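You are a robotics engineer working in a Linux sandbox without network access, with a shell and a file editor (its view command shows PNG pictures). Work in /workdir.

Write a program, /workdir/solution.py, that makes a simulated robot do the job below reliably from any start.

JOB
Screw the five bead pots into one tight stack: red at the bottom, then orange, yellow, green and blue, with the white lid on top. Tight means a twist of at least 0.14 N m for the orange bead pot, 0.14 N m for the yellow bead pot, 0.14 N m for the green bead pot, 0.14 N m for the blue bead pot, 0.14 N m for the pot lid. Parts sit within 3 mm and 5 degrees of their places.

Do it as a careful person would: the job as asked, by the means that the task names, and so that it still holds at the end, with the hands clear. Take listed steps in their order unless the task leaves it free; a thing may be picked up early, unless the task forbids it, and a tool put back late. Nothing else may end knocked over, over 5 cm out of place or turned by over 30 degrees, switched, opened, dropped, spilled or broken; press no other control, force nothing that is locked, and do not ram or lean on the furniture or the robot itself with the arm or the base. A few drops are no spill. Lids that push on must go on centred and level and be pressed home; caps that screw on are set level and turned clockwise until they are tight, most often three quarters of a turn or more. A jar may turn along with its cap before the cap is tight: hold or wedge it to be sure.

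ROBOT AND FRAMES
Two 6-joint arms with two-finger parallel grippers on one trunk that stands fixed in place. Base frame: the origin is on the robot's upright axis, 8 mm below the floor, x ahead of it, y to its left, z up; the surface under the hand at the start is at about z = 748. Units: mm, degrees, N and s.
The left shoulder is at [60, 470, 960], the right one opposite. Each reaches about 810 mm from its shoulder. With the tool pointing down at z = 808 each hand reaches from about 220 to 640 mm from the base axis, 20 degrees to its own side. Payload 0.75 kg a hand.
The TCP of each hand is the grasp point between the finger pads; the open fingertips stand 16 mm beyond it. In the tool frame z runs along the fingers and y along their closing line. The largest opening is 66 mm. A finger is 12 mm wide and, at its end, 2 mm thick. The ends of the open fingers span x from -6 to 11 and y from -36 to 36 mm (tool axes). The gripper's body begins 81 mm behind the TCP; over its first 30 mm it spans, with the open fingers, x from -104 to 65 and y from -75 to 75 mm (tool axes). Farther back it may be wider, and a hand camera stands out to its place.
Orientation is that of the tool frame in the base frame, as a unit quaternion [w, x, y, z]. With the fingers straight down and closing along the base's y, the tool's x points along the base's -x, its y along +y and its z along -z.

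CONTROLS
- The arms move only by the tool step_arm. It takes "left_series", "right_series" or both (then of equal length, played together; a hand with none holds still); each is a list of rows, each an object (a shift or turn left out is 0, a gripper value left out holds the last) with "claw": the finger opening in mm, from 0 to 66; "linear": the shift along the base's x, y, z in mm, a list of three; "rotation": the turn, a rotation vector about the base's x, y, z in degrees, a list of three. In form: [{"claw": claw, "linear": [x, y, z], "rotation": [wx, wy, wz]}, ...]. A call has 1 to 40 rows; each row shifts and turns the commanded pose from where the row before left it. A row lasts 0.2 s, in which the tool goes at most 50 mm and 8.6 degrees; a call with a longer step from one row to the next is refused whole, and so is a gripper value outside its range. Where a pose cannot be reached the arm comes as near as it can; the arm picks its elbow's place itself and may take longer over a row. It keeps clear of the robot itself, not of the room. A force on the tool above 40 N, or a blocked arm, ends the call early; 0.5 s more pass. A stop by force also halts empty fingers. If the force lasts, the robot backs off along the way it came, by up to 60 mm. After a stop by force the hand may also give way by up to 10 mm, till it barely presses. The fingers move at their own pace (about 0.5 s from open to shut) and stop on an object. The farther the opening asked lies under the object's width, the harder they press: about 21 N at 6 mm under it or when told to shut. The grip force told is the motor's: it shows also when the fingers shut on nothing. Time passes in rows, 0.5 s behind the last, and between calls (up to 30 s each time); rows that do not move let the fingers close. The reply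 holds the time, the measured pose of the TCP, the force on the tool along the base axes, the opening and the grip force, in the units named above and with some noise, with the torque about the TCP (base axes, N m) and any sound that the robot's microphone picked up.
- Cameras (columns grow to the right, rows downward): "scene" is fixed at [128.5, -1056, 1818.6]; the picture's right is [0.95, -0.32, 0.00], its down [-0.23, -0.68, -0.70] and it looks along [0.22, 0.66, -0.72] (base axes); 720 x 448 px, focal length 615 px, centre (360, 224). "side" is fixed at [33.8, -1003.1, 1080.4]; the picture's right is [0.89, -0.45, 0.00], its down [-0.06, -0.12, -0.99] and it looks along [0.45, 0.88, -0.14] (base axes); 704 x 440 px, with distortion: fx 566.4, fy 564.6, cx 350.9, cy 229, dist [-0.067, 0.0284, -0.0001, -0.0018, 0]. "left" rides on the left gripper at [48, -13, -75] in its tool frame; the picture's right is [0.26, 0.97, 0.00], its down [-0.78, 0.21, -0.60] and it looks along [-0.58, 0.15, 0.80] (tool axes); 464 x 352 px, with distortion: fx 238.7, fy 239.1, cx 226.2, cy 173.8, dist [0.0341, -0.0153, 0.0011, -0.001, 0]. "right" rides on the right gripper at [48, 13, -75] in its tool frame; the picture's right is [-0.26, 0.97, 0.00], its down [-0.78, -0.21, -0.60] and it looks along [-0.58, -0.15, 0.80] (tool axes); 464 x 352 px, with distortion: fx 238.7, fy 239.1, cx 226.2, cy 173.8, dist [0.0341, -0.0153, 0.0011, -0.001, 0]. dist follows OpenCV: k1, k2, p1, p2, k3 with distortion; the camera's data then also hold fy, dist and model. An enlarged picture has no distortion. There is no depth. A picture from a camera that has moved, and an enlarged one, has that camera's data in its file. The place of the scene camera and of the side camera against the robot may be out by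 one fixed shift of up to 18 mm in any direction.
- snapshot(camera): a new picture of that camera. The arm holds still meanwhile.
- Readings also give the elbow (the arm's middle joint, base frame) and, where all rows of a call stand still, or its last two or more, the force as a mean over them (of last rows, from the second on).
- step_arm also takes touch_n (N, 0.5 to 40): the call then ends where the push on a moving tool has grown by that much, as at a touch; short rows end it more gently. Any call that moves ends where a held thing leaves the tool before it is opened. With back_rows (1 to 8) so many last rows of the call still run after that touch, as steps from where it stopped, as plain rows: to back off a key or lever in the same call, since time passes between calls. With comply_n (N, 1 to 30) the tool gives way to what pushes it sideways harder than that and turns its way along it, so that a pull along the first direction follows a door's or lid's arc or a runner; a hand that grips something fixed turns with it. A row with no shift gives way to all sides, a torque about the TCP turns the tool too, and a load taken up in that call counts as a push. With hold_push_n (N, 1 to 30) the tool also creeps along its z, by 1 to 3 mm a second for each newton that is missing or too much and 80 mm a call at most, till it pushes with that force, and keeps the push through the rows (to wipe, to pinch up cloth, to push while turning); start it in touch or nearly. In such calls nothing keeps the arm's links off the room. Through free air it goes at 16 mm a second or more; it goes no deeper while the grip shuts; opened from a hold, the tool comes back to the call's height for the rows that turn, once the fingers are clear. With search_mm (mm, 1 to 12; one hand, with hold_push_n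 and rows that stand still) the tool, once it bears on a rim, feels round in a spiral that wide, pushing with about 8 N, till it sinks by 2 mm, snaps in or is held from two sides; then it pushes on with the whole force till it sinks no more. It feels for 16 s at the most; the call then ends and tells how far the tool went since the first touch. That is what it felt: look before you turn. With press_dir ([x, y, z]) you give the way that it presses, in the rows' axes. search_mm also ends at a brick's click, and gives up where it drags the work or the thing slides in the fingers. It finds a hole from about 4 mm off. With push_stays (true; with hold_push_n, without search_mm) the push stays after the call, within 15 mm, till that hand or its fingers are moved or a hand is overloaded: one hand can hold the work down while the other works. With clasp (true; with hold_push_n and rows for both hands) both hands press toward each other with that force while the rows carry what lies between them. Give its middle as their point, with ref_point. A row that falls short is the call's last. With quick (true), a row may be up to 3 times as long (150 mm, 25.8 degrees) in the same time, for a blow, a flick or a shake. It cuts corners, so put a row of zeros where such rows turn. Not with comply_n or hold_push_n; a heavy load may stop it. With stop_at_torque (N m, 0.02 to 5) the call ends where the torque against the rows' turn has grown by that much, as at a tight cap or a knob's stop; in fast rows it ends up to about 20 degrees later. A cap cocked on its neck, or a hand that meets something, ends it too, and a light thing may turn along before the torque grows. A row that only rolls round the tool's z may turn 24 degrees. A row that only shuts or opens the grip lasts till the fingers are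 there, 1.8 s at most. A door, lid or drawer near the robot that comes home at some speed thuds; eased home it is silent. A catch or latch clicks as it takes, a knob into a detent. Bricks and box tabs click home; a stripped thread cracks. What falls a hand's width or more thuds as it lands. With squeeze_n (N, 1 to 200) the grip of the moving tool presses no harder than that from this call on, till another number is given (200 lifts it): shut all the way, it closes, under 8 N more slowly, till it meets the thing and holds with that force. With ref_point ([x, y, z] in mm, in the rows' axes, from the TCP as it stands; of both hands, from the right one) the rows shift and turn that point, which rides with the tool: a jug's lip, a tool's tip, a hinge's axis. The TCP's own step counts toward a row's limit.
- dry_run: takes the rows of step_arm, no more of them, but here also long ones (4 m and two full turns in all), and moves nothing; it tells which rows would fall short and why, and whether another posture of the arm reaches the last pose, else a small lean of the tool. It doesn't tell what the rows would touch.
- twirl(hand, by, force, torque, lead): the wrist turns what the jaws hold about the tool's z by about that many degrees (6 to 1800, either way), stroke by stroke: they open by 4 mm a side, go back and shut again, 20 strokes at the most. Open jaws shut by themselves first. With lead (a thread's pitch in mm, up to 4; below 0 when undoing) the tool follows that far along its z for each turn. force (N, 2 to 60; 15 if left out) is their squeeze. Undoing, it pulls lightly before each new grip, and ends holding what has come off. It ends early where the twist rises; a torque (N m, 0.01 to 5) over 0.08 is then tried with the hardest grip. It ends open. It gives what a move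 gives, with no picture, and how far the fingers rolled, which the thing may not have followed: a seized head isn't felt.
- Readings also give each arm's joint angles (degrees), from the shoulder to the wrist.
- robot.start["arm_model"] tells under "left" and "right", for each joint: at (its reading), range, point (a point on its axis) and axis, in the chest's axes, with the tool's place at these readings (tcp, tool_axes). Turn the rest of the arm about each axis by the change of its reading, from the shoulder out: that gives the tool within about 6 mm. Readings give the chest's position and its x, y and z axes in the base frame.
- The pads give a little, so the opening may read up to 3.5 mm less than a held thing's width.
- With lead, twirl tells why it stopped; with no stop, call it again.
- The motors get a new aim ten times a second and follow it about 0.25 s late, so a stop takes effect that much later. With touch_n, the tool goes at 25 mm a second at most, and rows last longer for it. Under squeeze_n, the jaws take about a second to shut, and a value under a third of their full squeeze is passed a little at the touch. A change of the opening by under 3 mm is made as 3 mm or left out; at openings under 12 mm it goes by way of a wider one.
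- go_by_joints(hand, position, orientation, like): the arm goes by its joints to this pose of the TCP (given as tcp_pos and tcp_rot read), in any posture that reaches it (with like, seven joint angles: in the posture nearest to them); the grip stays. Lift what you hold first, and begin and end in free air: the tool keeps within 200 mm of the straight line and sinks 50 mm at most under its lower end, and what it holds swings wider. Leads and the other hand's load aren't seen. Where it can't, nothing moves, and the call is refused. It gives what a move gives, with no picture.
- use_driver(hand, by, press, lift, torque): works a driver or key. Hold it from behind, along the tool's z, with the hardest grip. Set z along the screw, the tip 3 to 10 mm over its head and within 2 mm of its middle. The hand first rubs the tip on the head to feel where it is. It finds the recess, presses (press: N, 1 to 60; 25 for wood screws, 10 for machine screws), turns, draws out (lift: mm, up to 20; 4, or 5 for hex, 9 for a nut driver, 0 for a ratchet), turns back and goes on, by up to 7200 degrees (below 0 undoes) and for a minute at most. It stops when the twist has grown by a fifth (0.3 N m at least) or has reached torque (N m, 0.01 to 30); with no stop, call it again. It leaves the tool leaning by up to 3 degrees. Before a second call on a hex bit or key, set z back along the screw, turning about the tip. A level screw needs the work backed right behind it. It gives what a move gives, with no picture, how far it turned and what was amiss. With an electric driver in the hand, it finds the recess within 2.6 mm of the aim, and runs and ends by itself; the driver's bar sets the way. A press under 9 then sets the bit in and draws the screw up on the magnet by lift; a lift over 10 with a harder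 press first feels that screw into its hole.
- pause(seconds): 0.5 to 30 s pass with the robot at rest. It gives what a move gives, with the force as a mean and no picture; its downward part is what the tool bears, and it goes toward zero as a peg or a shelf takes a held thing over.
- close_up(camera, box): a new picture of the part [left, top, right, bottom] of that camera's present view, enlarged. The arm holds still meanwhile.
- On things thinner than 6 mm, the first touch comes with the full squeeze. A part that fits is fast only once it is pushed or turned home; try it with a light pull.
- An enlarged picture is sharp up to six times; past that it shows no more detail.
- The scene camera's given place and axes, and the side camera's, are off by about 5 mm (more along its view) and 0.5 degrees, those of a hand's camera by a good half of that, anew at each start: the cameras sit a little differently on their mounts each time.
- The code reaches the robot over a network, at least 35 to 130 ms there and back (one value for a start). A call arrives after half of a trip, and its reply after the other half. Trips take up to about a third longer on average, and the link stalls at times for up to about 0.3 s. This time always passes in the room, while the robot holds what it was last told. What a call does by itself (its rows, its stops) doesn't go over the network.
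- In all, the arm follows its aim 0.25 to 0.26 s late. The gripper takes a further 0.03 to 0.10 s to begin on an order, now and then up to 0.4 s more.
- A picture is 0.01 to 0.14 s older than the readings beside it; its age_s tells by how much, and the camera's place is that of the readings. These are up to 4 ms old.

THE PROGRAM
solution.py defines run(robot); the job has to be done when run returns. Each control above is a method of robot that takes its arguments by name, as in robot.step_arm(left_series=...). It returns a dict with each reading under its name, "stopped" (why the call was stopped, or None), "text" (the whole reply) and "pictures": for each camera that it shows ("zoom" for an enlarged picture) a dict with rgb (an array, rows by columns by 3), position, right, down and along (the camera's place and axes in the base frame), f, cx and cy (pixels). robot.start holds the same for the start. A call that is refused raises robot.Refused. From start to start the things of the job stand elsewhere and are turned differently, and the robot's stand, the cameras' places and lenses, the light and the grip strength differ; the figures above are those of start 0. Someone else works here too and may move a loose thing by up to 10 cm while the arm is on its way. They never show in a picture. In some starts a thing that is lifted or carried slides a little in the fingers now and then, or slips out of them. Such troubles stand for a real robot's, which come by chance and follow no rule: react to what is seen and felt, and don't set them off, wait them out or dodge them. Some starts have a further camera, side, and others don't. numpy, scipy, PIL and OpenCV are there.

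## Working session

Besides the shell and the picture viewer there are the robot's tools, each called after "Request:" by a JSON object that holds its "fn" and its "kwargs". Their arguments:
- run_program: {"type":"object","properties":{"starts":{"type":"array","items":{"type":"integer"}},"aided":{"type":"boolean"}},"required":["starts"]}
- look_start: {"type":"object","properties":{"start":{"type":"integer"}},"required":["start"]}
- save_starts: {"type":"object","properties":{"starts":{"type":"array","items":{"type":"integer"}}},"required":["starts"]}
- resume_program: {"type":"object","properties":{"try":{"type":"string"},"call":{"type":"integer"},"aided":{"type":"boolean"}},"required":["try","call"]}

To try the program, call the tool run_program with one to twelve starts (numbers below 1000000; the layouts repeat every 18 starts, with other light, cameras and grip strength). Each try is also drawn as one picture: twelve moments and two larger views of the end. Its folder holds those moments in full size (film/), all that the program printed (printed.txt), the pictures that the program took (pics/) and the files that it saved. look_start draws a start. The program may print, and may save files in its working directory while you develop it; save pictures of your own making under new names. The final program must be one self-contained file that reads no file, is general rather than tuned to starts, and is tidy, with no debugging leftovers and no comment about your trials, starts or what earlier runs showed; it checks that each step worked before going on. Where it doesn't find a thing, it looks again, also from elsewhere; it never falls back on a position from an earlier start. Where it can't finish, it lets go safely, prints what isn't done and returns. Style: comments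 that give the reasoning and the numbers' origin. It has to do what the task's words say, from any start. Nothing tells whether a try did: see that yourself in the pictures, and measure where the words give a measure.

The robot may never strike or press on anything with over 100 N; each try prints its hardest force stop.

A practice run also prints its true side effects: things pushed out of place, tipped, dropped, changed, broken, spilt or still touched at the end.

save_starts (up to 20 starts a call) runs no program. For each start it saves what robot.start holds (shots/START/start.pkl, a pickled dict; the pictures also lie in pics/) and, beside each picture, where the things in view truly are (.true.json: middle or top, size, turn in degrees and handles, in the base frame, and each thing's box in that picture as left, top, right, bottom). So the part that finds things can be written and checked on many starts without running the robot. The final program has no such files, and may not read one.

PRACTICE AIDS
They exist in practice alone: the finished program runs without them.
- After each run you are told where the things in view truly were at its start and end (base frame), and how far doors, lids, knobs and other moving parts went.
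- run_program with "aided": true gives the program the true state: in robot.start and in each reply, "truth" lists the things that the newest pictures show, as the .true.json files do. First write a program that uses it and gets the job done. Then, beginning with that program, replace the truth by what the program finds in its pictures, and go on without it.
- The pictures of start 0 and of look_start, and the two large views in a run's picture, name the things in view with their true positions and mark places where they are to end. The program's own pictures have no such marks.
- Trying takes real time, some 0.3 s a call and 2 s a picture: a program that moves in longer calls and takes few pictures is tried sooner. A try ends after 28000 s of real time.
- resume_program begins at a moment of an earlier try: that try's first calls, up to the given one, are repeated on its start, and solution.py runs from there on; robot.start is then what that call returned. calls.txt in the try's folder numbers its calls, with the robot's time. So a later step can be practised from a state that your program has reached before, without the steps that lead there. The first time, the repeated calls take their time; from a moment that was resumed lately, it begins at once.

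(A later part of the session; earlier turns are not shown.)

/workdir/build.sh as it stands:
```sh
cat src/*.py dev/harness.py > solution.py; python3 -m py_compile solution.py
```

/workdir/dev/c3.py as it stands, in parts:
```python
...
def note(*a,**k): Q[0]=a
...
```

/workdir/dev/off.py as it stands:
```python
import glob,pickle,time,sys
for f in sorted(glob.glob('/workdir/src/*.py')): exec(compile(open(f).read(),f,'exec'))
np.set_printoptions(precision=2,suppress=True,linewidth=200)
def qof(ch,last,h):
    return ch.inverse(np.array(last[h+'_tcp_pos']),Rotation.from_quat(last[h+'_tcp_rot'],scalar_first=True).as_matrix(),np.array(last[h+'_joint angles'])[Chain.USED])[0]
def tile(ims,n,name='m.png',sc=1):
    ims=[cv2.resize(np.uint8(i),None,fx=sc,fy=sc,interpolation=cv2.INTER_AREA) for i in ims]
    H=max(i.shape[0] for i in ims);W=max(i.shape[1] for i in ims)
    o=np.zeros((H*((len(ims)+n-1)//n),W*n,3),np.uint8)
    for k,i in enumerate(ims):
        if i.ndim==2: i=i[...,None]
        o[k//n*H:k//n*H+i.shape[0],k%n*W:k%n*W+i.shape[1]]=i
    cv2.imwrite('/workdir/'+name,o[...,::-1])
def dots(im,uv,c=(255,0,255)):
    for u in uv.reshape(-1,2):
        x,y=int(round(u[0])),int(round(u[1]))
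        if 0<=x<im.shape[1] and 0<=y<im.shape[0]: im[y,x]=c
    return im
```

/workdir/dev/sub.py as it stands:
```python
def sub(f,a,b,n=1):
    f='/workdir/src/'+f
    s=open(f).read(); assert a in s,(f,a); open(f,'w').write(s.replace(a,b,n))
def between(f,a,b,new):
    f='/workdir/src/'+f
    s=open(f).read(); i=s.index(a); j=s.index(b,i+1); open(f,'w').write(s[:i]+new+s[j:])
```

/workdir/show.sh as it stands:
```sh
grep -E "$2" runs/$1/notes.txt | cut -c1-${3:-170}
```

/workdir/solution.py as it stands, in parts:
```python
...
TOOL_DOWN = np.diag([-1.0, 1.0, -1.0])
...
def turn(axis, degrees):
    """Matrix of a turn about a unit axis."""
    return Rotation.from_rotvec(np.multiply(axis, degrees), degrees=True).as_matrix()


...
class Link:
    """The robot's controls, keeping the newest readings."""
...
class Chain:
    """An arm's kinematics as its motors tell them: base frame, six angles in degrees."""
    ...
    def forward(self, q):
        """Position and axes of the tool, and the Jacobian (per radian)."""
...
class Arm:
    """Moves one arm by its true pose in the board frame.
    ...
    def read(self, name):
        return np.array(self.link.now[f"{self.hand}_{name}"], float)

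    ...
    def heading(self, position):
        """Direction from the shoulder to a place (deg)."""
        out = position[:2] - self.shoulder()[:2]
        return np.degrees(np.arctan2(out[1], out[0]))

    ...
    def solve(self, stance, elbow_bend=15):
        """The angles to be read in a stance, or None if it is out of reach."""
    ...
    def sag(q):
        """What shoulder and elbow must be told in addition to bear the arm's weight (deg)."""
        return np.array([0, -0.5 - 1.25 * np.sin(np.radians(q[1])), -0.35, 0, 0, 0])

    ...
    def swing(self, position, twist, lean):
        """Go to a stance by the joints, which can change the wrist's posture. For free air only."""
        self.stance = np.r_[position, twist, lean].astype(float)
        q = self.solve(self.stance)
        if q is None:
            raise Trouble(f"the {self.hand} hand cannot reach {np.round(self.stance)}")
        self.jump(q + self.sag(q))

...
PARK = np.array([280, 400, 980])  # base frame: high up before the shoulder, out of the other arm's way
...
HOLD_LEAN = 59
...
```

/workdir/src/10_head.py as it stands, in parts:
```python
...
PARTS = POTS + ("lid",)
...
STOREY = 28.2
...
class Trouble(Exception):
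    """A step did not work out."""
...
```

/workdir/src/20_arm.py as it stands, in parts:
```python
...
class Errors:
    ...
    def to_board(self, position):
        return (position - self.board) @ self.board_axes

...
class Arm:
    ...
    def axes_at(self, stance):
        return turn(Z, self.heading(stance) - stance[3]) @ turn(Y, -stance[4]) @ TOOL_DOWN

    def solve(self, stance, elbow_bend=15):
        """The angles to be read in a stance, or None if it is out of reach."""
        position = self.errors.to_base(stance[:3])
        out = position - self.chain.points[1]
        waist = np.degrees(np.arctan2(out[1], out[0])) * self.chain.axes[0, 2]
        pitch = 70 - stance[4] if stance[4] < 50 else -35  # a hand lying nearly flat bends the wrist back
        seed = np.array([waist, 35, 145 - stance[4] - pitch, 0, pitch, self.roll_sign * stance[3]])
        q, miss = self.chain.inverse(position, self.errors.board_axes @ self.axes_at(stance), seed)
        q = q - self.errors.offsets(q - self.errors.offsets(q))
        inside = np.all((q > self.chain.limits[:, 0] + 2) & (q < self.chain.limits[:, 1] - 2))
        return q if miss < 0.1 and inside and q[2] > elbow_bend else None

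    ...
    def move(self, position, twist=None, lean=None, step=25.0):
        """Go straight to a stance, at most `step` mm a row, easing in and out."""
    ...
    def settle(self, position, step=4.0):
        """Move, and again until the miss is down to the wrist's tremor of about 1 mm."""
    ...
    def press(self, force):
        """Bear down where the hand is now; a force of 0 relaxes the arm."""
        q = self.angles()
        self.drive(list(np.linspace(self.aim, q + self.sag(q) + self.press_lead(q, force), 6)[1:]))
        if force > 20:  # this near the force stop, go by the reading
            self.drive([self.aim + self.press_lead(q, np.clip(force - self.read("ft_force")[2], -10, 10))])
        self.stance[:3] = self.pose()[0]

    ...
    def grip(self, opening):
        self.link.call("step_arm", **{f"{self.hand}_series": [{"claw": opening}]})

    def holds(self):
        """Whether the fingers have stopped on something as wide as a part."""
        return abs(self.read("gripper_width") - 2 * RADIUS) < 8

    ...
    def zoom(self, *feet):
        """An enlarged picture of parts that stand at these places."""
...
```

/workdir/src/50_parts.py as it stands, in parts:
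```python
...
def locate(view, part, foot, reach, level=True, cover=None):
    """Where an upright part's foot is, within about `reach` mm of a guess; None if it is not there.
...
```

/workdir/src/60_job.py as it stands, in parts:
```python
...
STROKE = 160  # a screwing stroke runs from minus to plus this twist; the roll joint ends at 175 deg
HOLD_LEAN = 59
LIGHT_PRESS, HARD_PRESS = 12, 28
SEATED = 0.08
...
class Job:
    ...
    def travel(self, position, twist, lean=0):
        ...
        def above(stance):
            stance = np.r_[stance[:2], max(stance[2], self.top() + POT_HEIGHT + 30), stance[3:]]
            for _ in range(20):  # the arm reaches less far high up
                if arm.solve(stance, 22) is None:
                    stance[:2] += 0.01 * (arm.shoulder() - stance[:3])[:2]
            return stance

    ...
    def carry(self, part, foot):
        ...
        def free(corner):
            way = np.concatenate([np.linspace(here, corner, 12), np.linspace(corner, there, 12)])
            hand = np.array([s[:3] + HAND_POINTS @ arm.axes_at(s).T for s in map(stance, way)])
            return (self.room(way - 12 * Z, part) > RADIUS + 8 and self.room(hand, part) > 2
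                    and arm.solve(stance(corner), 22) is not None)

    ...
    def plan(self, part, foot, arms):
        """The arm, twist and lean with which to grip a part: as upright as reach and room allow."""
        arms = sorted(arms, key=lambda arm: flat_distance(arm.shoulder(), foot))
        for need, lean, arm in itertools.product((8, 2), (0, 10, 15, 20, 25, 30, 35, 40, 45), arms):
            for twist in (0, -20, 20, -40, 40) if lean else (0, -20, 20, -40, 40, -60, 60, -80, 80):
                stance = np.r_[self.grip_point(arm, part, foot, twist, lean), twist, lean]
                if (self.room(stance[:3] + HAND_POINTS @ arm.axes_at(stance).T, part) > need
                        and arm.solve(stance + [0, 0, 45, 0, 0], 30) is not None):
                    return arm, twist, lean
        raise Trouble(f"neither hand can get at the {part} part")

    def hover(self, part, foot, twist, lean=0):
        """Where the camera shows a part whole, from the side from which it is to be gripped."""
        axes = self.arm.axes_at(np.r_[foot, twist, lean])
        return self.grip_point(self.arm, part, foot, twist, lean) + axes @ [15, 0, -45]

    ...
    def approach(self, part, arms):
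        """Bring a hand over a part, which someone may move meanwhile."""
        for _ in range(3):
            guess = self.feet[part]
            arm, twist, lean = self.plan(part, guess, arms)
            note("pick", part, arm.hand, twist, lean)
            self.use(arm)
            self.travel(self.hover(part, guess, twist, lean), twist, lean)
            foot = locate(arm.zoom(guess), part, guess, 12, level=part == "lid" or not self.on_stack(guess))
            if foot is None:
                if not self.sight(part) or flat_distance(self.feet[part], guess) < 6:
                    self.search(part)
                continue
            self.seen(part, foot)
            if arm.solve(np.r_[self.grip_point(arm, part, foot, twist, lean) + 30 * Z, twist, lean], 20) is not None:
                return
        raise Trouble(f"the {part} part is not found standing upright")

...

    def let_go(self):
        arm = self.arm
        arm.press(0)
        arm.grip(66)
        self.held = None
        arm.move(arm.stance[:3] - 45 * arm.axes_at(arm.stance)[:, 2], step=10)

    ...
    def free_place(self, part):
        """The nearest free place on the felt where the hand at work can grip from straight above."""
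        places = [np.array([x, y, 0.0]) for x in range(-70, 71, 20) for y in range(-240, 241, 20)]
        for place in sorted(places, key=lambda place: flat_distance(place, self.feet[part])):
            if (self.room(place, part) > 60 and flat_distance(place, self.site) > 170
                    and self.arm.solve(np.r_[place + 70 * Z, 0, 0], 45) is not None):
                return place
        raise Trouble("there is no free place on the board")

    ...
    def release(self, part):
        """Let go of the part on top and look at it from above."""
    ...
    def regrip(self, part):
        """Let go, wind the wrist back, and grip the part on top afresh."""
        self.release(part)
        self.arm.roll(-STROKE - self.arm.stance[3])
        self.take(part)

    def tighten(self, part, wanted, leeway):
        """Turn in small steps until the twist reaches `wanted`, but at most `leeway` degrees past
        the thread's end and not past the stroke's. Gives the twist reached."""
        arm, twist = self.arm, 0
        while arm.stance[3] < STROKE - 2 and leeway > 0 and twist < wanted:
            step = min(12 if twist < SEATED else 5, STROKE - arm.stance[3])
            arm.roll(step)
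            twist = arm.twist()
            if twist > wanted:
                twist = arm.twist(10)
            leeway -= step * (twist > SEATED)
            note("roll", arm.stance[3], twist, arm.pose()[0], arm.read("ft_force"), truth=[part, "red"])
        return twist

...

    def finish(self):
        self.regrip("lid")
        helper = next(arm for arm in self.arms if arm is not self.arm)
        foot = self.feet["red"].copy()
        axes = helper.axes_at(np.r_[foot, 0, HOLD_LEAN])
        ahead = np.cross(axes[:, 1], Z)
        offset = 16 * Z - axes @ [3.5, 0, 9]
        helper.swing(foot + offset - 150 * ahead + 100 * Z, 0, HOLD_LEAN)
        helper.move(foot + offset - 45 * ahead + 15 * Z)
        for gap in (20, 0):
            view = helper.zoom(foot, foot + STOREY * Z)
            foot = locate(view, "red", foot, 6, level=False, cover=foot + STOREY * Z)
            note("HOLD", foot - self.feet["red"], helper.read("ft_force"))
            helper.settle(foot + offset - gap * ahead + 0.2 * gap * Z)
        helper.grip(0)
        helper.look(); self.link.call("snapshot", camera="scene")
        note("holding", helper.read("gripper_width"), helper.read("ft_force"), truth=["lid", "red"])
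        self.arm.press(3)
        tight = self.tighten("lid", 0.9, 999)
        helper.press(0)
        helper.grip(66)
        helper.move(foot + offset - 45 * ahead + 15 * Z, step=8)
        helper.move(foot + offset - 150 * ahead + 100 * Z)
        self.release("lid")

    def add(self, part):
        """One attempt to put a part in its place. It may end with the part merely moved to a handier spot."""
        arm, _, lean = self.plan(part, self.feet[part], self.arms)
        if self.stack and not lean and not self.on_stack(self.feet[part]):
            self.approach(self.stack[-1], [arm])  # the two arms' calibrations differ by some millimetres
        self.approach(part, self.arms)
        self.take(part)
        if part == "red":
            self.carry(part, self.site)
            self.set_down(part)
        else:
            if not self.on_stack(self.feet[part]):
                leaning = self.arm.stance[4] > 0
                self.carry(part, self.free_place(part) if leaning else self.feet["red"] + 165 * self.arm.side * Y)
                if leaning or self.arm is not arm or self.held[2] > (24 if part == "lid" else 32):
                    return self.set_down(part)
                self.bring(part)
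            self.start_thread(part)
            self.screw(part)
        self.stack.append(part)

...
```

Request:
{"fn": "run_program", "kwargs": {"starts": [2,3,4], "aided": true}}

```text
start 2: the program ran to its end; ended at 1513 s after 1156 calls; force stops 0; side effects: none; picture: runs/026_start2/film.png
truly, at the start (base frame, mm): red bead pot middle [516.0, 19.0, 770.0], turned -93.0 degrees; orange bead pot middle [544.0, -183.0, 770.0], turned -93.0 degrees; yellow bead pot middle [493.0, 141.0, 770.0], turned -93.0 degrees; green bead pot middle [479.0, -99.0, 770.0], turned -93.0 degrees; blue bead pot middle [567.0, 216.0, 770.0], turned -93.0 degrees; pot lid middle [571.0, -59.0, 759.0], turned -93.0 degrees; bead pot board middle [516.0, 19.0, 749.0], turned -93.0 degrees
truly, at the end (base frame, mm): red bead pot middle [293.0, -25.0, 762.0], turned 150.0 degrees; orange bead pot middle [293.0, -25.0, 790.0], turned 173.0 degrees; yellow bead pot middle [293.0, -25.0, 818.0], turned 148.0 degrees; green bead pot middle [293.0, -25.0, 846.0], turned -132.0 degrees; blue bead pot middle [293.0, -25.0, 874.0], turned -165.0 degrees; pot lid middle [293.0, -25.0, 892.0], turned -59.0 degrees; bead pot board middle [516.0, 19.0, 749.0], turned -93.0 degrees
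the left arm: out of reach
the left arm: out of reach
the left arm: out of reach
the left arm: out of reach
the left arm: out of reach
Traceback (most recent call last):
  File "solution.py", line 1099, in run
    try: _run(_R(robot))
         ~~~~^^^^^^^^^^^
  File "solution.py", line 1071, in run
    Job(robot).work()
    ~~~~~~~~~~~~~~~^^
  File "solution.py", line 1062, in work
    raise Trouble("gave up")
<run_path>.Trouble: gave up

start 3: the program ran to its end; ended at 2254 s after 1621 calls; force stops 0; side effects: none; picture: runs/026_start3/film.png
truly, at the start (base frame, mm): red bead pot middle [521.0, -4.0, 774.0], turned -94.0 degrees; orange bead pot middle [547.0, -206.0, 774.0], turned -94.0 degrees; yellow bead pot middle [500.0, 118.0, 774.0], turned -94.0 degrees; green bead pot middle [483.0, -121.0, 774.0], turned -94.0 degrees; blue bead pot middle [575.0, 193.0, 774.0], turned -94.0 degrees; pot lid middle [575.0, -83.0, 763.0], turned -94.0 degrees; brass rod middle [366.0, -887.0, 816.0], turned -95.0 degrees; brass rod middle [361.0, -935.0, 816.0], turned -95.0 degrees; rod block middle [361.0, -935.0, 766.0], turned -95.0 degrees; slate foot middle [250.0, -924.0, 770.0], turned -95.0 degrees; brass rod middle [357.0, -982.0, 816.0], turned -95.0 degrees; sun catcher board middle [250.0, -924.0, 753.0], turned -95.0 degrees; bead pot board middle [521.0, -4.0, 753.0], turned -94.0 degrees
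truly, at the end (base frame, mm): red bead pot middle [316.0, 10.0, 774.0], turned 30.0 degrees; orange bead pot middle [331.0, -14.0, 774.0], turned -149.0 degrees; yellow bead pot middle [345.0, -38.0, 774.0], turned -149.0 degrees; green bead pot middle [360.0, -63.0, 774.0], turned -149.0 degrees; blue bead pot middle [374.0, -87.0, 774.0], turned -149.0 degrees; pot lid middle [383.0, -102.0, 774.0], turned -149.0 degrees; bead pot board middle [521.0, -4.0, 753.0], turned -94.0 degrees; pot stack leaflet middle [794.0, -18.0, 881.0], turned -103.0 degrees
#1125 !! ['stopped in row 1 (right hand): the held thing left the tool; the commanded pose is now the']
the right arm: stopped in row 1 (right hand): the held thing left the tool; the commanded pose is now the measured one
the lid part is not in the fingers
the lid part's thread does not catch
#1327 !! ['heard: thud, thud']
the lid part is nowhere to be seen
the lid part is not found standing upright
Traceback (most recent call last):
  File "solution.py", line 1099, in run
    try: _run(_R(robot))
         ~~~~^^^^^^^^^^^
  File "solution.py", line 1071, in run
    Job(robot).work()
    ~~~~~~~~~~~~~~~^^
  File "solution.py", line 1062, in work
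    raise Trouble("gave up")
<run_path>.Trouble: gave up

start 4: the program ran to its end; ended at 1566 s after 1172 calls; force stops 0; side effects: none; picture: runs/026_start4/film.png
truly, at the start (base frame, mm): red bead pot middle [514.0, 25.0, 774.0], turned -85.0 degrees; orange bead pot middle [570.0, -171.0, 774.0], turned -85.0 degrees; yellow bead pot middle [474.0, 142.0, 774.0], turned -85.0 degrees; green bead pot middle [494.0, -97.0, 774.0], turned -85.0 degrees; blue bead pot middle [538.0, 227.0, 774.0], turned -85.0 degrees; pot lid middle [580.0, -45.0, 764.0], turned -85.0 degrees; bead pot board middle [514.0, 25.0, 754.0], turned -85.0 degrees
truly, at the end (base frame, mm): red bead pot middle [303.0, -17.0, 766.0], turned 7.0 degrees; orange bead pot middle [303.0, -17.0, 795.0], turned 30.0 degrees; yellow bead pot middle [303.0, -17.0, 823.0], turned 5.0 degrees; green bead pot middle [303.0, -17.0, 851.0], turned 55.0 degrees; blue bead pot middle [303.0, -17.0, 879.0], turned 68.0 degrees; pot lid middle [303.0, -17.0, 897.0], turned 150.0 degrees; bead pot board middle [514.0, 25.0, 754.0], turned -85.0 degrees
the left hand cannot reach [-1.  1. 26.  0. 10.]
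the left arm: out of reach
the left arm: out of reach
the left arm: out of reach
the lid part is not on the stack
the left arm: out of reach
Traceback (most recent call last):
  File "solution.py", line 1099, in run
    try: _run(_R(robot))
         ~~~~^^^^^^^^^^^
  File "solution.py", line 1071, in run
    Job(robot).work()
    ~~~~~~~~~~~~~~~^^
  File "solution.py", line 1062, in work
    raise Trouble("gave up")
<run_path>.Trouble: gave up
```

```bash
cd /workdir
cat > dev/c4.py <<'E'
import pickle,sys
for run in sys.argv[1:]:
    L=pickle.load(open(f'/workdir/runs/{run}/log.pkl','rb'));n=0
    for i,(c,kw,r) in enumerate(L):
        if 'out of reach' in r.get('text',''):
            for j in range(i-2,i+1):
                c,kw,r=L[j];print(j,c,len(kw.get('left_series',[])),r.get('left_joint angles'),r.get('left_tcp_pos'),r.get('right_tcp_pos'))
            print([l[:400] for l in r['text'].split('\n') if not l.startswith(('left_','right_','chest','t:'))]);n+=1
            if n>1: break
E
python3 dev/c4.py 026_start2 026_start4; for s in 2 4; do sh show.sh 026_start$s 'HOLD|holding|TROUBLE' 100 | head -6; done
```

```text
897 close_up 0 None None None
898 go_by_joints 0 [62.6, 7.4, 0.0, 149.8, -1.8, -37.4, -3.9] [235.1, 124.3, 873.9] [310.5, -4.2, 903.9]
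899 step_arm 11 [63.1, 20.1, 0.0, 141.4, -1.4, -40.5, -3.7] [249.9, 88.9, 834.3] [310.5, -4.2, 903.9]
["left hand out of reach, approached as far as the arm can: row 6 (row 6: the arm would meet the robot's body; short by 14.0 mm and 0.0 degrees)", "left joints allow a turn about the tool's z of: [0.0, -20.0]"]
966 close_up 0 None None None
967 go_by_joints 0 [63.3, 9.0, 0.0, 149.1, -1.7, -37.7, -3.5] [232.1, 120.1, 867.9] [306.9, -9.3, 905.1]
968 step_arm 11 [63.6, 19.9, 0.0, 141.0, -1.6, -39.8, -3.8] [246.7, 85.1, 835.5] [306.9, -9.3, 905.1]
["left hand out of reach, approached as far as the arm can: row 6 (row 6: the arm would meet the robot's body; short by 15.0 mm and 0.0 degrees)", "left joints allow a turn about the tool's z of: [0.0, -10.0]"]
929 close_up 0 None None None
930 go_by_joints 0 [62.2, 6.8, 0.0, 148.5, -1.5, -34.6, -2.8] [240.5, 121.9, 876.6] [319.2, -11.5, 909.6]
931 step_arm 11 [62.6, 27.8, 0.0, 132.9, -1.1, -39.7, -2.8] [271.0, 57.8, 811.2] [319.2, -11.5, 909.6]
["left hand out of reach, approached as far as the arm can: row 8 (row 8: the arm would meet the robot's body; short by 9.0 mm and 0.0 degrees)", "left joints allow a turn about the tool's z of: [0.0, -120.0]"]
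996 close_up 0 None None None
997 go_by_joints 0 [63.0, 8.2, 0.0, 147.9, -1.3, -35.1, -2.8] [236.7, 117.7, 871.0] [314.1, -16.4, 909.6]
998 step_arm 11 [63.3, 27.8, 0.0, 132.7, -1.8, -39.5, -2.6] [265.3, 53.9, 812.0] [314.1, -16.4, 909.6]
["left hand out of reach, approached as far as the arm can: row 8 (row 8: the arm would meet the robot's body; short by 11.0 mm and 0.0 degrees)", "left joints allow a turn about the tool's z of: [0.0, -110.0]"]
#900 TROUBLE the left arm: out of reach
#969 TROUBLE the left arm: out of reach
#1034 TROUBLE the left arm: out of reach
#1093 TROUBLE the left arm: out of reach
#1152 TROUBLE the left arm: out of reach
#103 TROUBLE the left hand cannot reach [-1.  1. 26.  0. 10.]
#932 TROUBLE the left arm: out of reach
#999 TROUBLE the left arm: out of reach
#1064 TROUBLE the left arm: out of reach
#1091 TROUBLE the lid part is not on the stack
#1168 TROUBLE the left arm: out of reach
```

```bash
cd /workdir && awk -F'[# ]' '$2>1050 && $2<1330' runs/026_start3/notes.txt | grep -E 'SEAT|held|TROUBLE|LOST|settle|pick' | cut -c1-125 | head -48; grep -c SEAT runs/026_start*/notes.txt
```

```text
#1126 TROUBLE the right arm: stopped in row 1 (right hand): the held thing left the tool; the commanded pose is now the measu
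#1126 LOST lid [-184.3  -13.3  137.8]
#1130 pick lid right -60 0
#1151 settle 6 [0.5 0.8 0.9] [0.2 0.2]
#1153 TROUBLE the lid part is not in the fingers
#1153 LOST lid [-190.2   -6.5  140. ]
#1157 pick lid left 0 0
#1178 settle 4 [0.2 0.2 0.2] [0.  0.1]
#1180 held lid [-7.   2.2 21.4] 48.6 33.2
#1181 held lid [-6.7 -1.3 19.7] 48.6 33.2
#1181 SEAT lid None None | lid 378 -89 992 y-115 t50 | blu 372 -78 981 y173 t50
#1200 settle 7 [ 1.  -0.3 -1.2] [-0.   0.1]
#1204 held lid [-8.2  2.2 22.2] 48.6 32.1
#1204 SEAT lid None None | lid 372 -68 970 y-117 t53 | blu 365 -56 960 y175 t53
#1221 settle 6 [-0.6  0.2 -0.2] [-0.1  0.2]
#1225 held lid [-9.7  2.  23.4] 48.6 32.9
#1225 SEAT lid None None | lid 368 -70 971 y-117 t54 | blu 361 -58 961 y175 t54
#1236 settle 3 [-0.1  0.9 -0.9] [-0.3  0. ]
#1240 held lid [-9.2  1.8 21.8] 48.6 33.4
#1240 SEAT lid None None | lid 368 -69 974 y-117 t54 | blu 361 -57 963 y175 t54
#1251 settle 3 [-0.3  0.2  0.5] [ 0.  -0.1]
#1255 held lid [-9.5  2.5 21.9] 48.6 32.8
#1255 SEAT lid None None | lid 370 -71 970 y-118 t54 | blu 363 -58 960 y176 t54
#1266 settle 3 [-0.1 -0.3 -0.6] [0.  0.1]
#1270 held lid [-8.7  2.5 21.4] 48.6 32.6
#1270 SEAT lid None None | lid 368 -72 969 y-118 t55 | blu 361 -59 959 y176 t55
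#1285 settle 5 [-0.3 -0.7  0.2] [-0.1 -0.1]
#1289 held lid [-6.8 -1.1 13.6] 48.6 33.5
#1289 SEAT lid None None | lid 370 -73 967 y-118 t56 | blu 362 -60 957 y177 t56
#1296 settle 1 [-0.  -0.4 -0.6] [-0.1  0.2]
#1300 held lid [-7.2 -1.2 14.9] 48.6 33.1
#1300 SEAT lid None None | lid 373 -71 959 y-118 t56 | blu 366 -59 950 y177 t56
#1311 settle 3 [-0.6  0.5  0.4] [-0.1  0.2]
#1315 held lid [-10.3  -1.7   9.1] 48.6 33.1
#1315 SEAT lid None None | lid 374 -73 961 y-118 t56 | blu 367 -60 951 y178 t56
#1322 settle 1 [ 0.1  1.  -0.1] [0.  0.2]
#1325 TROUBLE the lid part's thread does not catch
#1329 pick lid right -40 0
runs/026_start2/notes.txt:15
runs/026_start3/notes.txt:19
runs/026_start4/notes.txt:14
```

```bash
cd /workdir && awk -F'[# ]' '$2>820 && $2<1155' runs/026_start3/notes.txt | grep -vE 'settle' | cut -c1-135 | awk '/SEAT lid/{p=1} p' | head -64; ls runs/026_start3/pics | grep scene
```

```text
#958 SEAT lid [ 0.3 -0.4  0. ] [ 2.3  0.6 46.9] | lid 330 12 914 y91 t0 | blu 327 12 878 y174 t0
#964 loc lid [-194.7    0.4  138. ] 0.99
#964 held lid [ 0.8  0.8 22.9] 48.2 31.8
#964 loc blue [-194.9    0.7  104.8] 0.85
#964 SEAT lid [-0.9 -0.5  0. ] [ 0.2 -0.2 33.2] | lid 326 11 900 y91 t0 | blu 326 11 878 y175 t0
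#971 loc blue [-195.2   -2.2  104.8] 0.41
#971 MEASURE lid [ 0.6  1.5 30.6] | lid 326 8 898 y131 t0 | blu 326 8 878 y168 t0 | red 326 8 766 y95 t0
#984 loc lid [-195.2   -2.7  135. ] 1.00
#984 held lid [-0.4  0.3 21.4] 49.0 33.2
#991 loc blue [-195.5   -3.4  104.8] 0.78
#991 MEASURE lid [ 0.4  0.8 28.4] | lid 326 7 896 y-68 t0 | blu 326 7 878 y168 t0 | red 326 7 766 y95 t0
#1000 loc lid [-195.5   -4.2  133.1] 0.95
#1000 held lid [ 0.8  0.  19.6] 48.6 32.6
#1004 loc red [-196.1   -0.6  -11.2] 0.98
#1004 HOLD [-0.6  2.8 -3.2] [-0.9  0.2 -0.1]
#1013 loc red [-196.2   -0.4  -10.7] 0.94
#1013 HOLD [-0.7  2.9 -2.7] [ 0.4 -0.7  0.1]
#1018 holding 48.6 [ 0.2  0.7 -0.1] | lid 326 6 896 y-68 t0 | red 326 6 766 y95 t0
#1024 roll -148.00 0.15 [-196.4   -5.   152.8] [-0.5  0.6  2. ] | lid 326 6 896 y-79 t0 | red 326 6 766 y95 t0
#1029 roll -143.00 0.18 [-196.6   -5.   152.7] [-0.4 -1.   0.3] | lid 326 5 896 y-84 t0 | red 326 6 766 y94 t0
#1034 roll -138.00 0.23 [-196.4   -5.   152.7] [2.4 2.9 3. ] | lid 326 5 896 y-89 t0 | red 326 6 766 y94 t0
#1039 roll -133.00 0.24 [-196.6   -5.   152.7] [1.1 3.3 1.5] | lid 326 5 896 y-94 t0 | red 326 6 766 y94 t0
#1044 roll -128.00 0.26 [-196.8   -4.8  152.7] [1.4 2.8 1.8] | lid 325 5 896 y-99 t0 | red 326 6 766 y94 t0
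#1049 roll -123.00 0.36 [-197.3   -4.8  152.4] [2.8 3.7 1.5] | lid 325 5 896 y-104 t0 | red 326 6 766 y94 t0
#1064 roll -118.00 0.87 [-197.2   -5.   152.4] [3.3 2.6 1.6] | lid 324 5 896 y-104 t1 | red 326 6 766 y94 t1
#1069 roll -113.00 0.63 [-197.1   -5.1  152.3] [1.9 4.  2.4] | lid 324 5 896 y-104 t1 | red 325 5 766 y94 t1
#1074 roll -108.00 0.76 [-196.5   -5.4  152.4] [ 0.9 -0.3  1.1] | lid 323 4 896 y-105 t1 | red 324 5 766 y94 t1
#1079 roll -103.00 0.41 [-194.7   -6.6  152.1] [ 0.8 -1.1  1.7] | lid 322 4 896 y-105 t1 | red 324 5 766 y93 t1
#1084 roll -98.00 0.76 [-194.5   -7.7  152.3] [ 0.2 -2.6  1.1] | lid 321 4 896 y-105 t1 | red 323 4 766 y93 t1
#1089 roll -93.00 0.41 [-192.1   -8.8  152.4] [-0.1 -2.2  4.2] | lid 321 4 896 y-105 t1 | red 323 4 766 y93 t1
#1094 roll -88.00 0.51 [-190.    -9.6  152.4] [-0.6 -4.4  4.3] | lid 321 5 896 y-105 t1 | red 323 4 766 y93 t1
#1099 roll -83.00 0.32 [-188.   -10.8  152.6] [2.9 0.1 6.3] | lid 322 6 896 y-104 t1 | red 323 4 766 y94 t1
#1104 roll -78.00 0.34 [-186.9  -11.4  152.9] [2.5 0.5 5.9] | lid 322 7 896 y-104 t2 | red 324 4 766 y94 t1
#1109 roll -73.00 0.30 [-186.4  -12.8  153.1] [ 0.8 -5.   5.6] | lid 322 9 896 y-104 t2 | red 324 4 766 y94 t2
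#1114 roll -68.00 0.40 [-186.   -13.5  153.7] [ 2.4 -3.   7.7] | lid 322 10 897 y-104 t3 | red 324 5 767 y94 t3
#1119 roll -63.00 0.22 [-185.8  -13.2  154.8] [ 0.6 -5.4  8.2] | lid 322 14 897 y-104 t4 | red 325 5 767 y94 t4
#1124 roll -58.00 0.01 [-185.   -12.5  157.6] [ 0.3 -5.6  6.3] | lid 319 21 898 y-103 t8 | red 326 5 769 y94 t7
#1126 TROUBLE the right arm: stopped in row 1 (right hand): the held thing left the tool; the commanded pose is now the measured one
#1126 LOST lid [-184.3  -13.3  137.8]
#1130 pick lid right -60 0
#1133 loc lid [-195.8   -3.9  138.8] 0.68
#1153 loc lid [-198.1    0.9  127.5] 0.91
#1153 TROUBLE the lid part is not in the fingers
#1153 LOST lid [-190.2   -6.5  140. ]
000_scene.json
000_scene.png
1079_scene.json
1079_scene.png
```

```bash
cd /workdir && ls runs/026_start3/pics | grep -E '^107[0-9].*png'; python3 - <<'E'
import cv2,numpy as np,glob
a=cv2.imread('runs/026_start3/pics/1079_scene.png')
b=cv2.imread(sorted(glob.glob('runs/026_start3/pics/1078*.png'))[0])
c=cv2.resize(a[60:284,200:480],None,fx=2,fy=2,interpolation=cv2.INTER_CUBIC)
b=cv2.resize(b,(590,448))
cv2.imwrite('m.png',np.hstack([a,c,b]))
E
```

```text
1073_zoom.png
1078_left.png
1079_scene.png
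```

View /workdir/m.png

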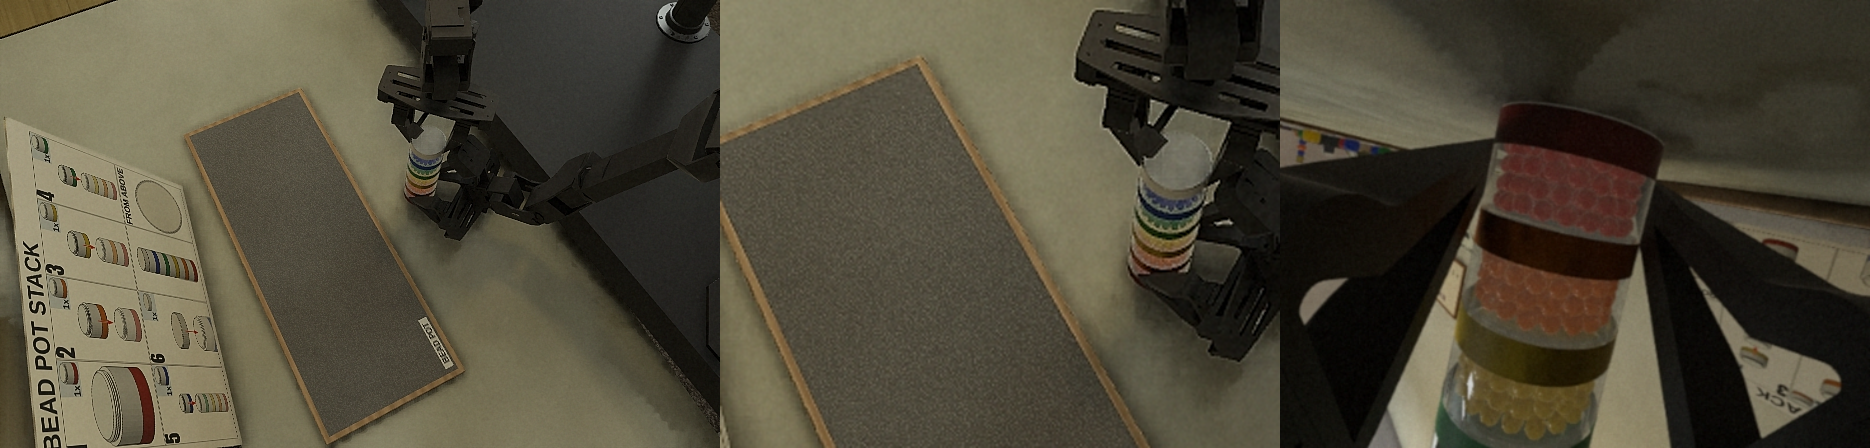

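```bash
cd /workdir && cat > dev/x1.py <<'E'

def run(robot):
    link=Link(robot)
    for hand in ('left','right'):
        a=Arm(link,hand);a.swing(PARK*[1,a.side,1],0,0)
    for hand in ('left',):
        a=Arm(link,hand)
        def st(x,y,d,gap,up):
            foot=np.array([x,y,742.])
            ahead=turn(Z,d)@X
            axes=turn(Z,d)@turn(Y,-HOLD_LEAN)@TOOL_DOWN
            p=foot+16*Z-axes@[3.5,0,9]-gap*ahead+up*Z
            return np.r_[p,a.heading(p)-d,HOLD_LEAN]
        s=st(335,0,-90,110,90);print(s.round(),a.solve(s));a.swing(s[:3],*s[3:])
        first=True
        for d in (-75,-90,-100):
            for y in (-50,50):
                row=[]
                for x in (280,295,310,335,370):
                    qs=[a.solve(st(x,y,d,g,u)) for g,u in ((110,90),(45,15),(0,-3))]
                    if any(q is None for q in qs): row.append('ik%d'%[q is None for q in qs].index(True));continue
                    poses=[a.chain.forward(q)[:2] for q in [a.aim]+[q+a.sag(q) for q in qs]]
                    rows=[{"linear":(p1-p0).tolist(),"rotation":Rotation.from_matrix(r1@r0.T).as_rotvec(degrees=True).tolist()} for (p0,r0),(p1,r1) in zip(poses,poses[1:])]
                    t=robot.dry_run(**{hand+'_series':rows})['text']
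                    import re
                    if first: print(t[:300]);first=False
                    row.append(','.join(re.findall(r'short by ([\d.]+)',t)) or 'ok')
                print(d,y,row,None if qs[2] is None else qs[2].round())
E
cat src/*.py dev/x1.py > solution.py
cat > dev/c5.py <<'E'
exec(open('/workdir/dev/off.py').read())
L=pickle.load(open('/workdir/runs/026_start4/log.pkl','rb'))
ch=Chain(L[0][2],'left');print(ch.limits.T)
for i in range(98,105): print(i,L[i][0],L[i][2].get('left_joint angles'))
E
python3 dev/c5.py
```

```text
[[-175. -104.    2. -175. -105. -175.]
 [ 175.   70.  178.  175.  126.  175.]]
98 go_by_joints [44.9, 54.6, 0.0, 47.4, -1.5, 67.9, -2.8]
99 close_up None
100 step_arm [45.1, 63.1, 0.0, 32.7, -1.6, 74.1, -2.8]
101 go_by_joints [45.1, 63.2, 0.0, 32.5, -1.6, 74.0, -2.8]
102 step_arm [45.1, 68.0, 0.0, 27.9, -1.5, 73.9, -2.9]
103 go_by_joints [45.1, 68.0, 0.0, 28.7, -1.5, 73.1, -2.9]
104 step_arm [45.1, 66.9, 0.0, 24.3, -1.7, 78.9, -2.9]
```

Request:
{"fn": "run_program", "kwargs": {"starts": [1], "aided": true}}

```text
start 1: the program ran to its end; ended at 10 s after 33 calls; force stops 0; side effects: none; picture: runs/027_start1/film.png
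truly, at the start (base frame, mm): red bead pot middle [509.0, 25.0, 767.0], turned -88.0 degrees; orange bead pot middle [557.0, -173.0, 767.0], turned -88.0 degrees; yellow bead pot middle [475.0, 144.0, 767.0], turned -88.0 degrees; green bead pot middle [484.0, -96.0, 767.0], turned -88.0 degrees; blue bead pot middle [542.0, 226.0, 767.0], turned -88.0 degrees; pot lid middle [572.0, -48.0, 756.0], turned -88.0 degrees; bead pot board middle [509.0, 25.0, 746.0], turned -88.0 degrees
truly, at the end (base frame, mm): red bead pot middle [509.0, 25.0, 767.0], turned -88.0 degrees; orange bead pot middle [557.0, -173.0, 767.0], turned -88.0 degrees; yellow bead pot middle [475.0, 144.0, 767.0], turned -88.0 degrees; green bead pot middle [484.0, -96.0, 767.0], turned -88.0 degrees; blue bead pot middle [542.0, 226.0, 767.0], turned -88.0 degrees; pot lid middle [572.0, -48.0, 756.0], turned -88.0 degrees; bead pot board middle [509.0, 25.0, 746.0], turned -88.0 degrees; pot stack leaflet middle [770.0, 89.0, 875.0], turned -91.0 degrees
[335. 116. 856.  38.  59.] [ 33.59360185  22.89848781 125.15530235 -79.72525337 -46.48724764
  37.38129852]
left hand would fall short: row 2, 3 (row 2: the arm would meet the robot's body; short by 31.0 mm and 0.0 degrees; another posture of the arm reaches the last pose)
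-75 -50 ['31.0', 'ok', 'ok', 'ok', 'ok'] [ 53.  49.  96. -42. -29.  27.]
-75 50 ['36.0', 'ok', 'ok', 'ok', 'ok'] [ 43.  42. 115. -44. -41.  18.]
-90 -50 ['ok', 'ok', 'ok', 'ok', 'ok'] [ 48.  52.  89. -74. -37.  45.]
-90 50 ['ok', 'ok', 'ok', 'ok', 'ok'] [ 38.  45. 107. -71. -45.  31.]
-100 -50 ['ok', 'ok', 'ok', 'ok', 'ok'] [ 45.  55.  82. -89. -44.  53.]
-100 50 ['ok', 'ok', 'ok', 'ok', 'ok'] [ 36.  47. 101. -87. -51.  38.]
```

```bash
cd /workdir && python3 - <<'E'
exec(open('/workdir/dev/sub.py').read())
f='20_arm.py'
sub(f,'''    def solve(self, stance, elbow_bend=15):
        """The angles to be read in a stance, or None if it is out of reach."""''','''    def solve(self, stance, spare=0):
        """The angles to be read in a stance, or None unless it is in reach with `spare` degrees left over."""''')
sub(f,'''np.all((q > self.chain.limits[:, 0] + 2) & (q < self.chain.limits[:, 1] - 2))
        return q if miss < 0.1 and inside and q[2] > elbow_bend else None''','''np.minimum(q - self.chain.limits[:, 0], self.chain.limits[:, 1] - q).min() > 2 + spare
        return q if miss < 0.1 and inside and q[2] > 15 + 4 * spare else None  # a straight elbow is singular''')
f='60_job.py'
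sub(f,"arm.solve(stance, 22)","arm.solve(stance, 2)")
sub(f,"arm.solve(stance(corner), 22)","arm.solve(stance(corner), 2)")
sub(f,"and arm.solve(stance + [0, 0, 45, 0, 0], 30) is not None):","and all(arm.solve(stance + [0, 0, z, 0, 0], 4) is not None for z in (0, 45))):")
sub(f,"foot, twist, lean) + 30 * Z, twist, lean], 20)","foot, twist, lean), twist, lean], 1)")
sub(f,"0, 0], 45) is","0, 0], 8) is")
sub(f,'''    def let_go(self):
        arm = self.arm''','''    def let_go(self):
        """Open the hand and draw it back to where the camera shows the part."""
        arm = self.arm''')
sub(f,"arm.move(arm.stance[:3] - 45 * arm.axes_at(arm.stance)[:, 2], step=10)","arm.move(arm.stance[:3] + arm.axes_at(arm.stance) @ HOVER, step=10)")
sub(f,"axes @ [15, 0, -45]","axes @ HOVER")
sub(f,"HOLD_LEAN = 59\n","HOVER = np.array([15, 0, -45])  # from a grip to where the camera shows the whole part (tool frame)\nHOLD_LEAN = 59\n")
sub(f,"min(12 if twist < SEATED else 5,","min(12 if twist < SEATED else 4,")
between(f,"    def finish(self):","    def add(",'''    def finish(self):
        """Tighten the lid, and through it every thread, while the other hand holds the red pot."""
        self.regrip("lid")
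        helper = next(arm for arm in self.arms if arm is not self.arm)
        # It comes along the strip of table between the board and the robot's platform.
        direction, foot = -80 * helper.side, self.feet["red"]

        def stance(back, up):
            position = foot + turn(Z, direction) @ [-back - 6, 0, up + 23.5]
            return position, helper.heading(position) - direction, HOLD_LEAN

        helper.swing(*stance(150, 80))
        try:
            helper.move(*stance(45, 18))
            for back in (20, 0):
                found = locate(helper.zoom(foot, foot + STOREY * Z), "red", foot, 8, False, foot + STOREY * Z)
                if found is None:
                    raise Trouble("the second hand does not see the red pot")
                foot = found
                note("HOLD", foot - self.feet["red"], helper.read("ft_force"))
                helper.move(*stance(back, 0.3 * back), step=5)
                helper.settle(helper.stance[:3])
            helper.grip(0)
            note("holding", helper.read("gripper_width"), helper.read("ft_force"), truth=PARTS)
            self.arm.press(3)
            if not helper.holds() or self.tighten("lid", 0.23, np.inf) < 0.23:
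                raise Trouble("the stack is not tight yet")
            self.arm.press(0)
        finally:
            helper.press(0)
            helper.grip(66)
            helper.move(*stance(45, 18), step=8)
            helper.move(*stance(150, 80))
            helper.swing(helper.errors.to_board(PARK * [1, helper.side, 1]), 0, 0)
        self.release("lid")

''')
E
sh build.sh
```

```text
(no output)
```

Request:
{"fn": "run_program", "kwargs": {"starts": [2,5,6,7,8,9], "aided": true}}

```text
start 2: the program ran to its end; ended at 1276 s after 1001 calls; force stops 0; side effects: pot lid is still touched; picture: runs/028_start2/film.png
truly, at the start (base frame, mm): red bead pot middle [516.0, 19.0, 770.0], turned -93.0 degrees; orange bead pot middle [544.0, -183.0, 770.0], turned -93.0 degrees; yellow bead pot middle [493.0, 141.0, 770.0], turned -93.0 degrees; green bead pot middle [479.0, -99.0, 770.0], turned -93.0 degrees; blue bead pot middle [567.0, 216.0, 770.0], turned -93.0 degrees; pot lid middle [571.0, -59.0, 759.0], turned -93.0 degrees; bead pot board middle [516.0, 19.0, 749.0], turned -93.0 degrees
truly, at the end (base frame, mm): red bead pot middle [309.0, 5.0, 762.0], turned 85.0 degrees; orange bead pot middle [309.0, 5.0, 790.0], turned 106.0 degrees; yellow bead pot middle [309.0, 4.0, 818.0], turned 84.0 degrees; green bead pot middle [309.0, 4.0, 846.0], turned 179.0 degrees; blue bead pot middle [309.0, 5.0, 875.0], turned 155.0 degrees; pot lid middle [309.0, 5.0, 892.0], turned -67.0 degrees; bead pot board middle [516.0, 19.0, 749.0], turned -93.0 degrees
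ontrol)(**arguments)
  File "solution.py", line 1100, in f
    r=getattr(s._r,n)(**kw); s._n(n,kw,r); return r
           ~~~~~~~~~~~~^^
Refused: it found no way there; nothing moved

start 5: the program ran to its end; ended at 1292 s after 976 calls; force stops 0; side effects: none; picture: runs/028_start5/film.png
truly, at the start (base frame, mm): red bead pot middle [536.0, -22.0, 759.0], turned -91.0 degrees; orange bead pot middle [572.0, -222.0, 759.0], turned -91.0 degrees; yellow bead pot middle [508.0, 99.0, 759.0], turned -91.0 degrees; green bead pot middle [503.0, -141.0, 759.0], turned -91.0 degrees; blue bead pot middle [579.0, 177.0, 759.0], turned -91.0 degrees; pot lid middle [594.0, -98.0, 748.0], turned -91.0 degrees; brass rod middle [394.0, -906.0, 801.0], turned -94.0 degrees; brass rod middle [391.0, -954.0, 801.0], turned -94.0 degrees; slate foot middle [279.0, -946.0, 755.0], turned -94.0 degrees; rod block middle [391.0, -954.0, 751.0], turned -94.0 degrees; sun catcher board middle [279.0, -946.0, 738.0], turned -94.0 degrees; brass rod middle [388.0, -1002.0, 801.0], turned -94.0 degrees
truly, at the end (base frame, mm): red bead pot middle [316.0, 15.0, 751.0], turned 114.0 degrees; orange bead pot middle [316.0, 15.0, 779.0], turned 144.0 degrees; yellow bead pot middle [316.0, 15.0, 807.0], turned 116.0 degrees; green bead pot middle [316.0, 15.0, 835.0], turned -164.0 degrees; blue bead pot middle [316.0, 15.0, 864.0], turned 172.0 degrees; pot lid middle [316.0, 15.0, 881.0], turned -73.0 degrees

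start 6: the program ran to its end; ended at 1665 s after 1286 calls; force stops 0; side effects: none; picture: runs/028_start6/film.png
truly, at the start (base frame, mm): red bead pot middle [523.0, 2.0, 761.0], turned -86.0 degrees; orange bead pot middle [578.0, -195.0, 761.0], turned -86.0 degrees; yellow bead pot middle [485.0, 119.0, 761.0], turned -86.0 degrees; green bead pot middle [502.0, -120.0, 761.0], turned -86.0 degrees; blue bead pot middle [549.0, 204.0, 761.0], turned -86.0 degrees; pot lid middle [589.0, -69.0, 750.0], turned -86.0 degrees; bead pot board middle [523.0, 2.0, 740.0], turned -86.0 degrees
truly, at the end (base frame, mm): red bead pot middle [284.0, -8.0, 753.0], turned 147.0 degrees; orange bead pot middle [284.0, -8.0, 781.0], turned 160.0 degrees; yellow bead pot middle [284.0, -8.0, 809.0], turned 154.0 degrees; green bead pot middle [284.0, -8.0, 838.0], turned -132.0 degrees; blue bead pot middle [284.0, -8.0, 866.0], turned -159.0 degrees; pot lid middle [284.0, -8.0, 883.0], turned -55.0 degrees; bead pot board middle [523.0, 2.0, 740.0], turned -86.0 degrees
the left arm: out of reach
the left arm: out of reach
the left arm: out of reach
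the left arm: out of reach
the left arm: out of reach
Traceback (most recent call last):
  File "solution.py", line 1112, in run
    try: _run(_R(robot))
         ~~~~^^^^^^^^^^^
  File "solution.py", line 1084, in run
    Job(robot).work()
    ~~~~~~~~~~~~~~~^^
  File "solution.py", line 1075, in work
    raise Trouble("gave up")
<run_path>.Trouble: gave up

start 7: the program ran to its end; ended at 1478 s after 1101 calls; force stops 0; side effects: none; picture: runs/028_start7/film.png
truly, at the start (base frame, mm): red bead pot middle [504.0, 18.0, 764.0], turned -85.0 degrees; orange bead pot middle [563.0, -177.0, 764.0], turned -85.0 degrees; yellow bead pot middle [463.0, 135.0, 764.0], turned -85.0 degrees; green bead pot middle [486.0, -104.0, 764.0], turned -85.0 degrees; blue bead pot middle [525.0, 221.0, 764.0], turned -85.0 degrees; pot lid middle [571.0, -51.0, 753.0], turned -85.0 degrees; bead pot board middle [504.0, 18.0, 743.0], turned -85.0 degrees
truly, at the end (base frame, mm): red bead pot middle [327.0, -2.0, 756.0], turned 90.0 degrees; orange bead pot middle [327.0, -2.0, 784.0], turned 114.0 degrees; yellow bead pot middle [327.0, -2.0, 812.0], turned 97.0 degrees; green bead pot middle [327.0, -2.0, 841.0], turned 175.0 degrees; blue bead pot middle [327.0, -2.0, 869.0], turned 148.0 degrees; pot lid middle [327.0, -2.0, 886.0], turned -124.0 degrees

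start 8: the program ran to its end; ended at 1359 s after 984 calls; force stops 0; side effects: none; picture: runs/028_start8/film.png
truly, at the start (base frame, mm): red bead pot middle [524.0, 18.0, 759.0], turned -89.0 degrees; orange bead pot middle [568.0, -181.0, 759.0], turned -89.0 degrees; yellow bead pot middle [491.0, 137.0, 759.0], turned -89.0 degrees; green bead pot middle [497.0, -103.0, 759.0], turned -89.0 degrees; blue bead pot middle [560.0, 218.0, 759.0], turned -89.0 degrees; pot lid middle [586.0, -56.0, 748.0], turned -89.0 degrees; bead pot board middle [524.0, 18.0, 738.0], turned -89.0 degrees
truly, at the end (base frame, mm): red bead pot middle [315.0, 9.0, 751.0], turned 108.0 degrees; orange bead pot middle [315.0, 9.0, 779.0], turned 139.0 degrees; yellow bead pot middle [315.0, 9.0, 807.0], turned 126.0 degrees; green bead pot middle [315.0, 9.0, 835.0], turned -161.0 degrees; blue bead pot middle [315.0, 9.0, 864.0], turned -172.0 degrees; pot lid middle [315.0, 9.0, 881.0], turned -75.0 degrees

start 9: the program ran to its end; ended at 1238 s after 952 calls; force stops 0; side effects: pot lid is still touched; picture: runs/028_start9/film.png
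truly, at the start (base frame, mm): red bead pot middle [500.0, 7.0, 759.0], turned -95.0 degrees; orange bead pot middle [521.0, -196.0, 759.0], turned -95.0 degrees; yellow bead pot middle [481.0, 129.0, 759.0], turned -95.0 degrees; green bead pot middle [459.0, -110.0, 759.0], turned -95.0 degrees; blue bead pot middle [558.0, 202.0, 759.0], turned -95.0 degrees; pot lid middle [553.0, -74.0, 748.0], turned -95.0 degrees; bead pot board middle [500.0, 7.0, 738.0], turned -95.0 degrees
truly, at the end (base frame, mm): red bead pot middle [318.0, -5.0, 751.0], turned 118.0 degrees; orange bead pot middle [318.0, -5.0, 779.0], turned 141.0 degrees; yellow bead pot middle [318.0, -5.0, 808.0], turned 130.0 degrees; green bead pot middle [318.0, -5.0, 836.0], turned -160.0 degrees; blue bead pot middle [318.0, -5.0, 864.0], turned 167.0 degrees; pot lid middle [318.0, -5.0, 882.0], turned -69.0 degrees; bead pot board middle [500.0, 7.0, 738.0], turned -95.0 degrees; pot stack leaflet middle [758.0, -111.0, 867.0], turned -97.0 degrees
ontrol)(**arguments)
  File "solution.py", line 1100, in f
    r=getattr(s._r,n)(**kw); s._n(n,kw,r); return r
           ~~~~~~~~~~~~^^
Refused: it found no way there; nothing moved
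```

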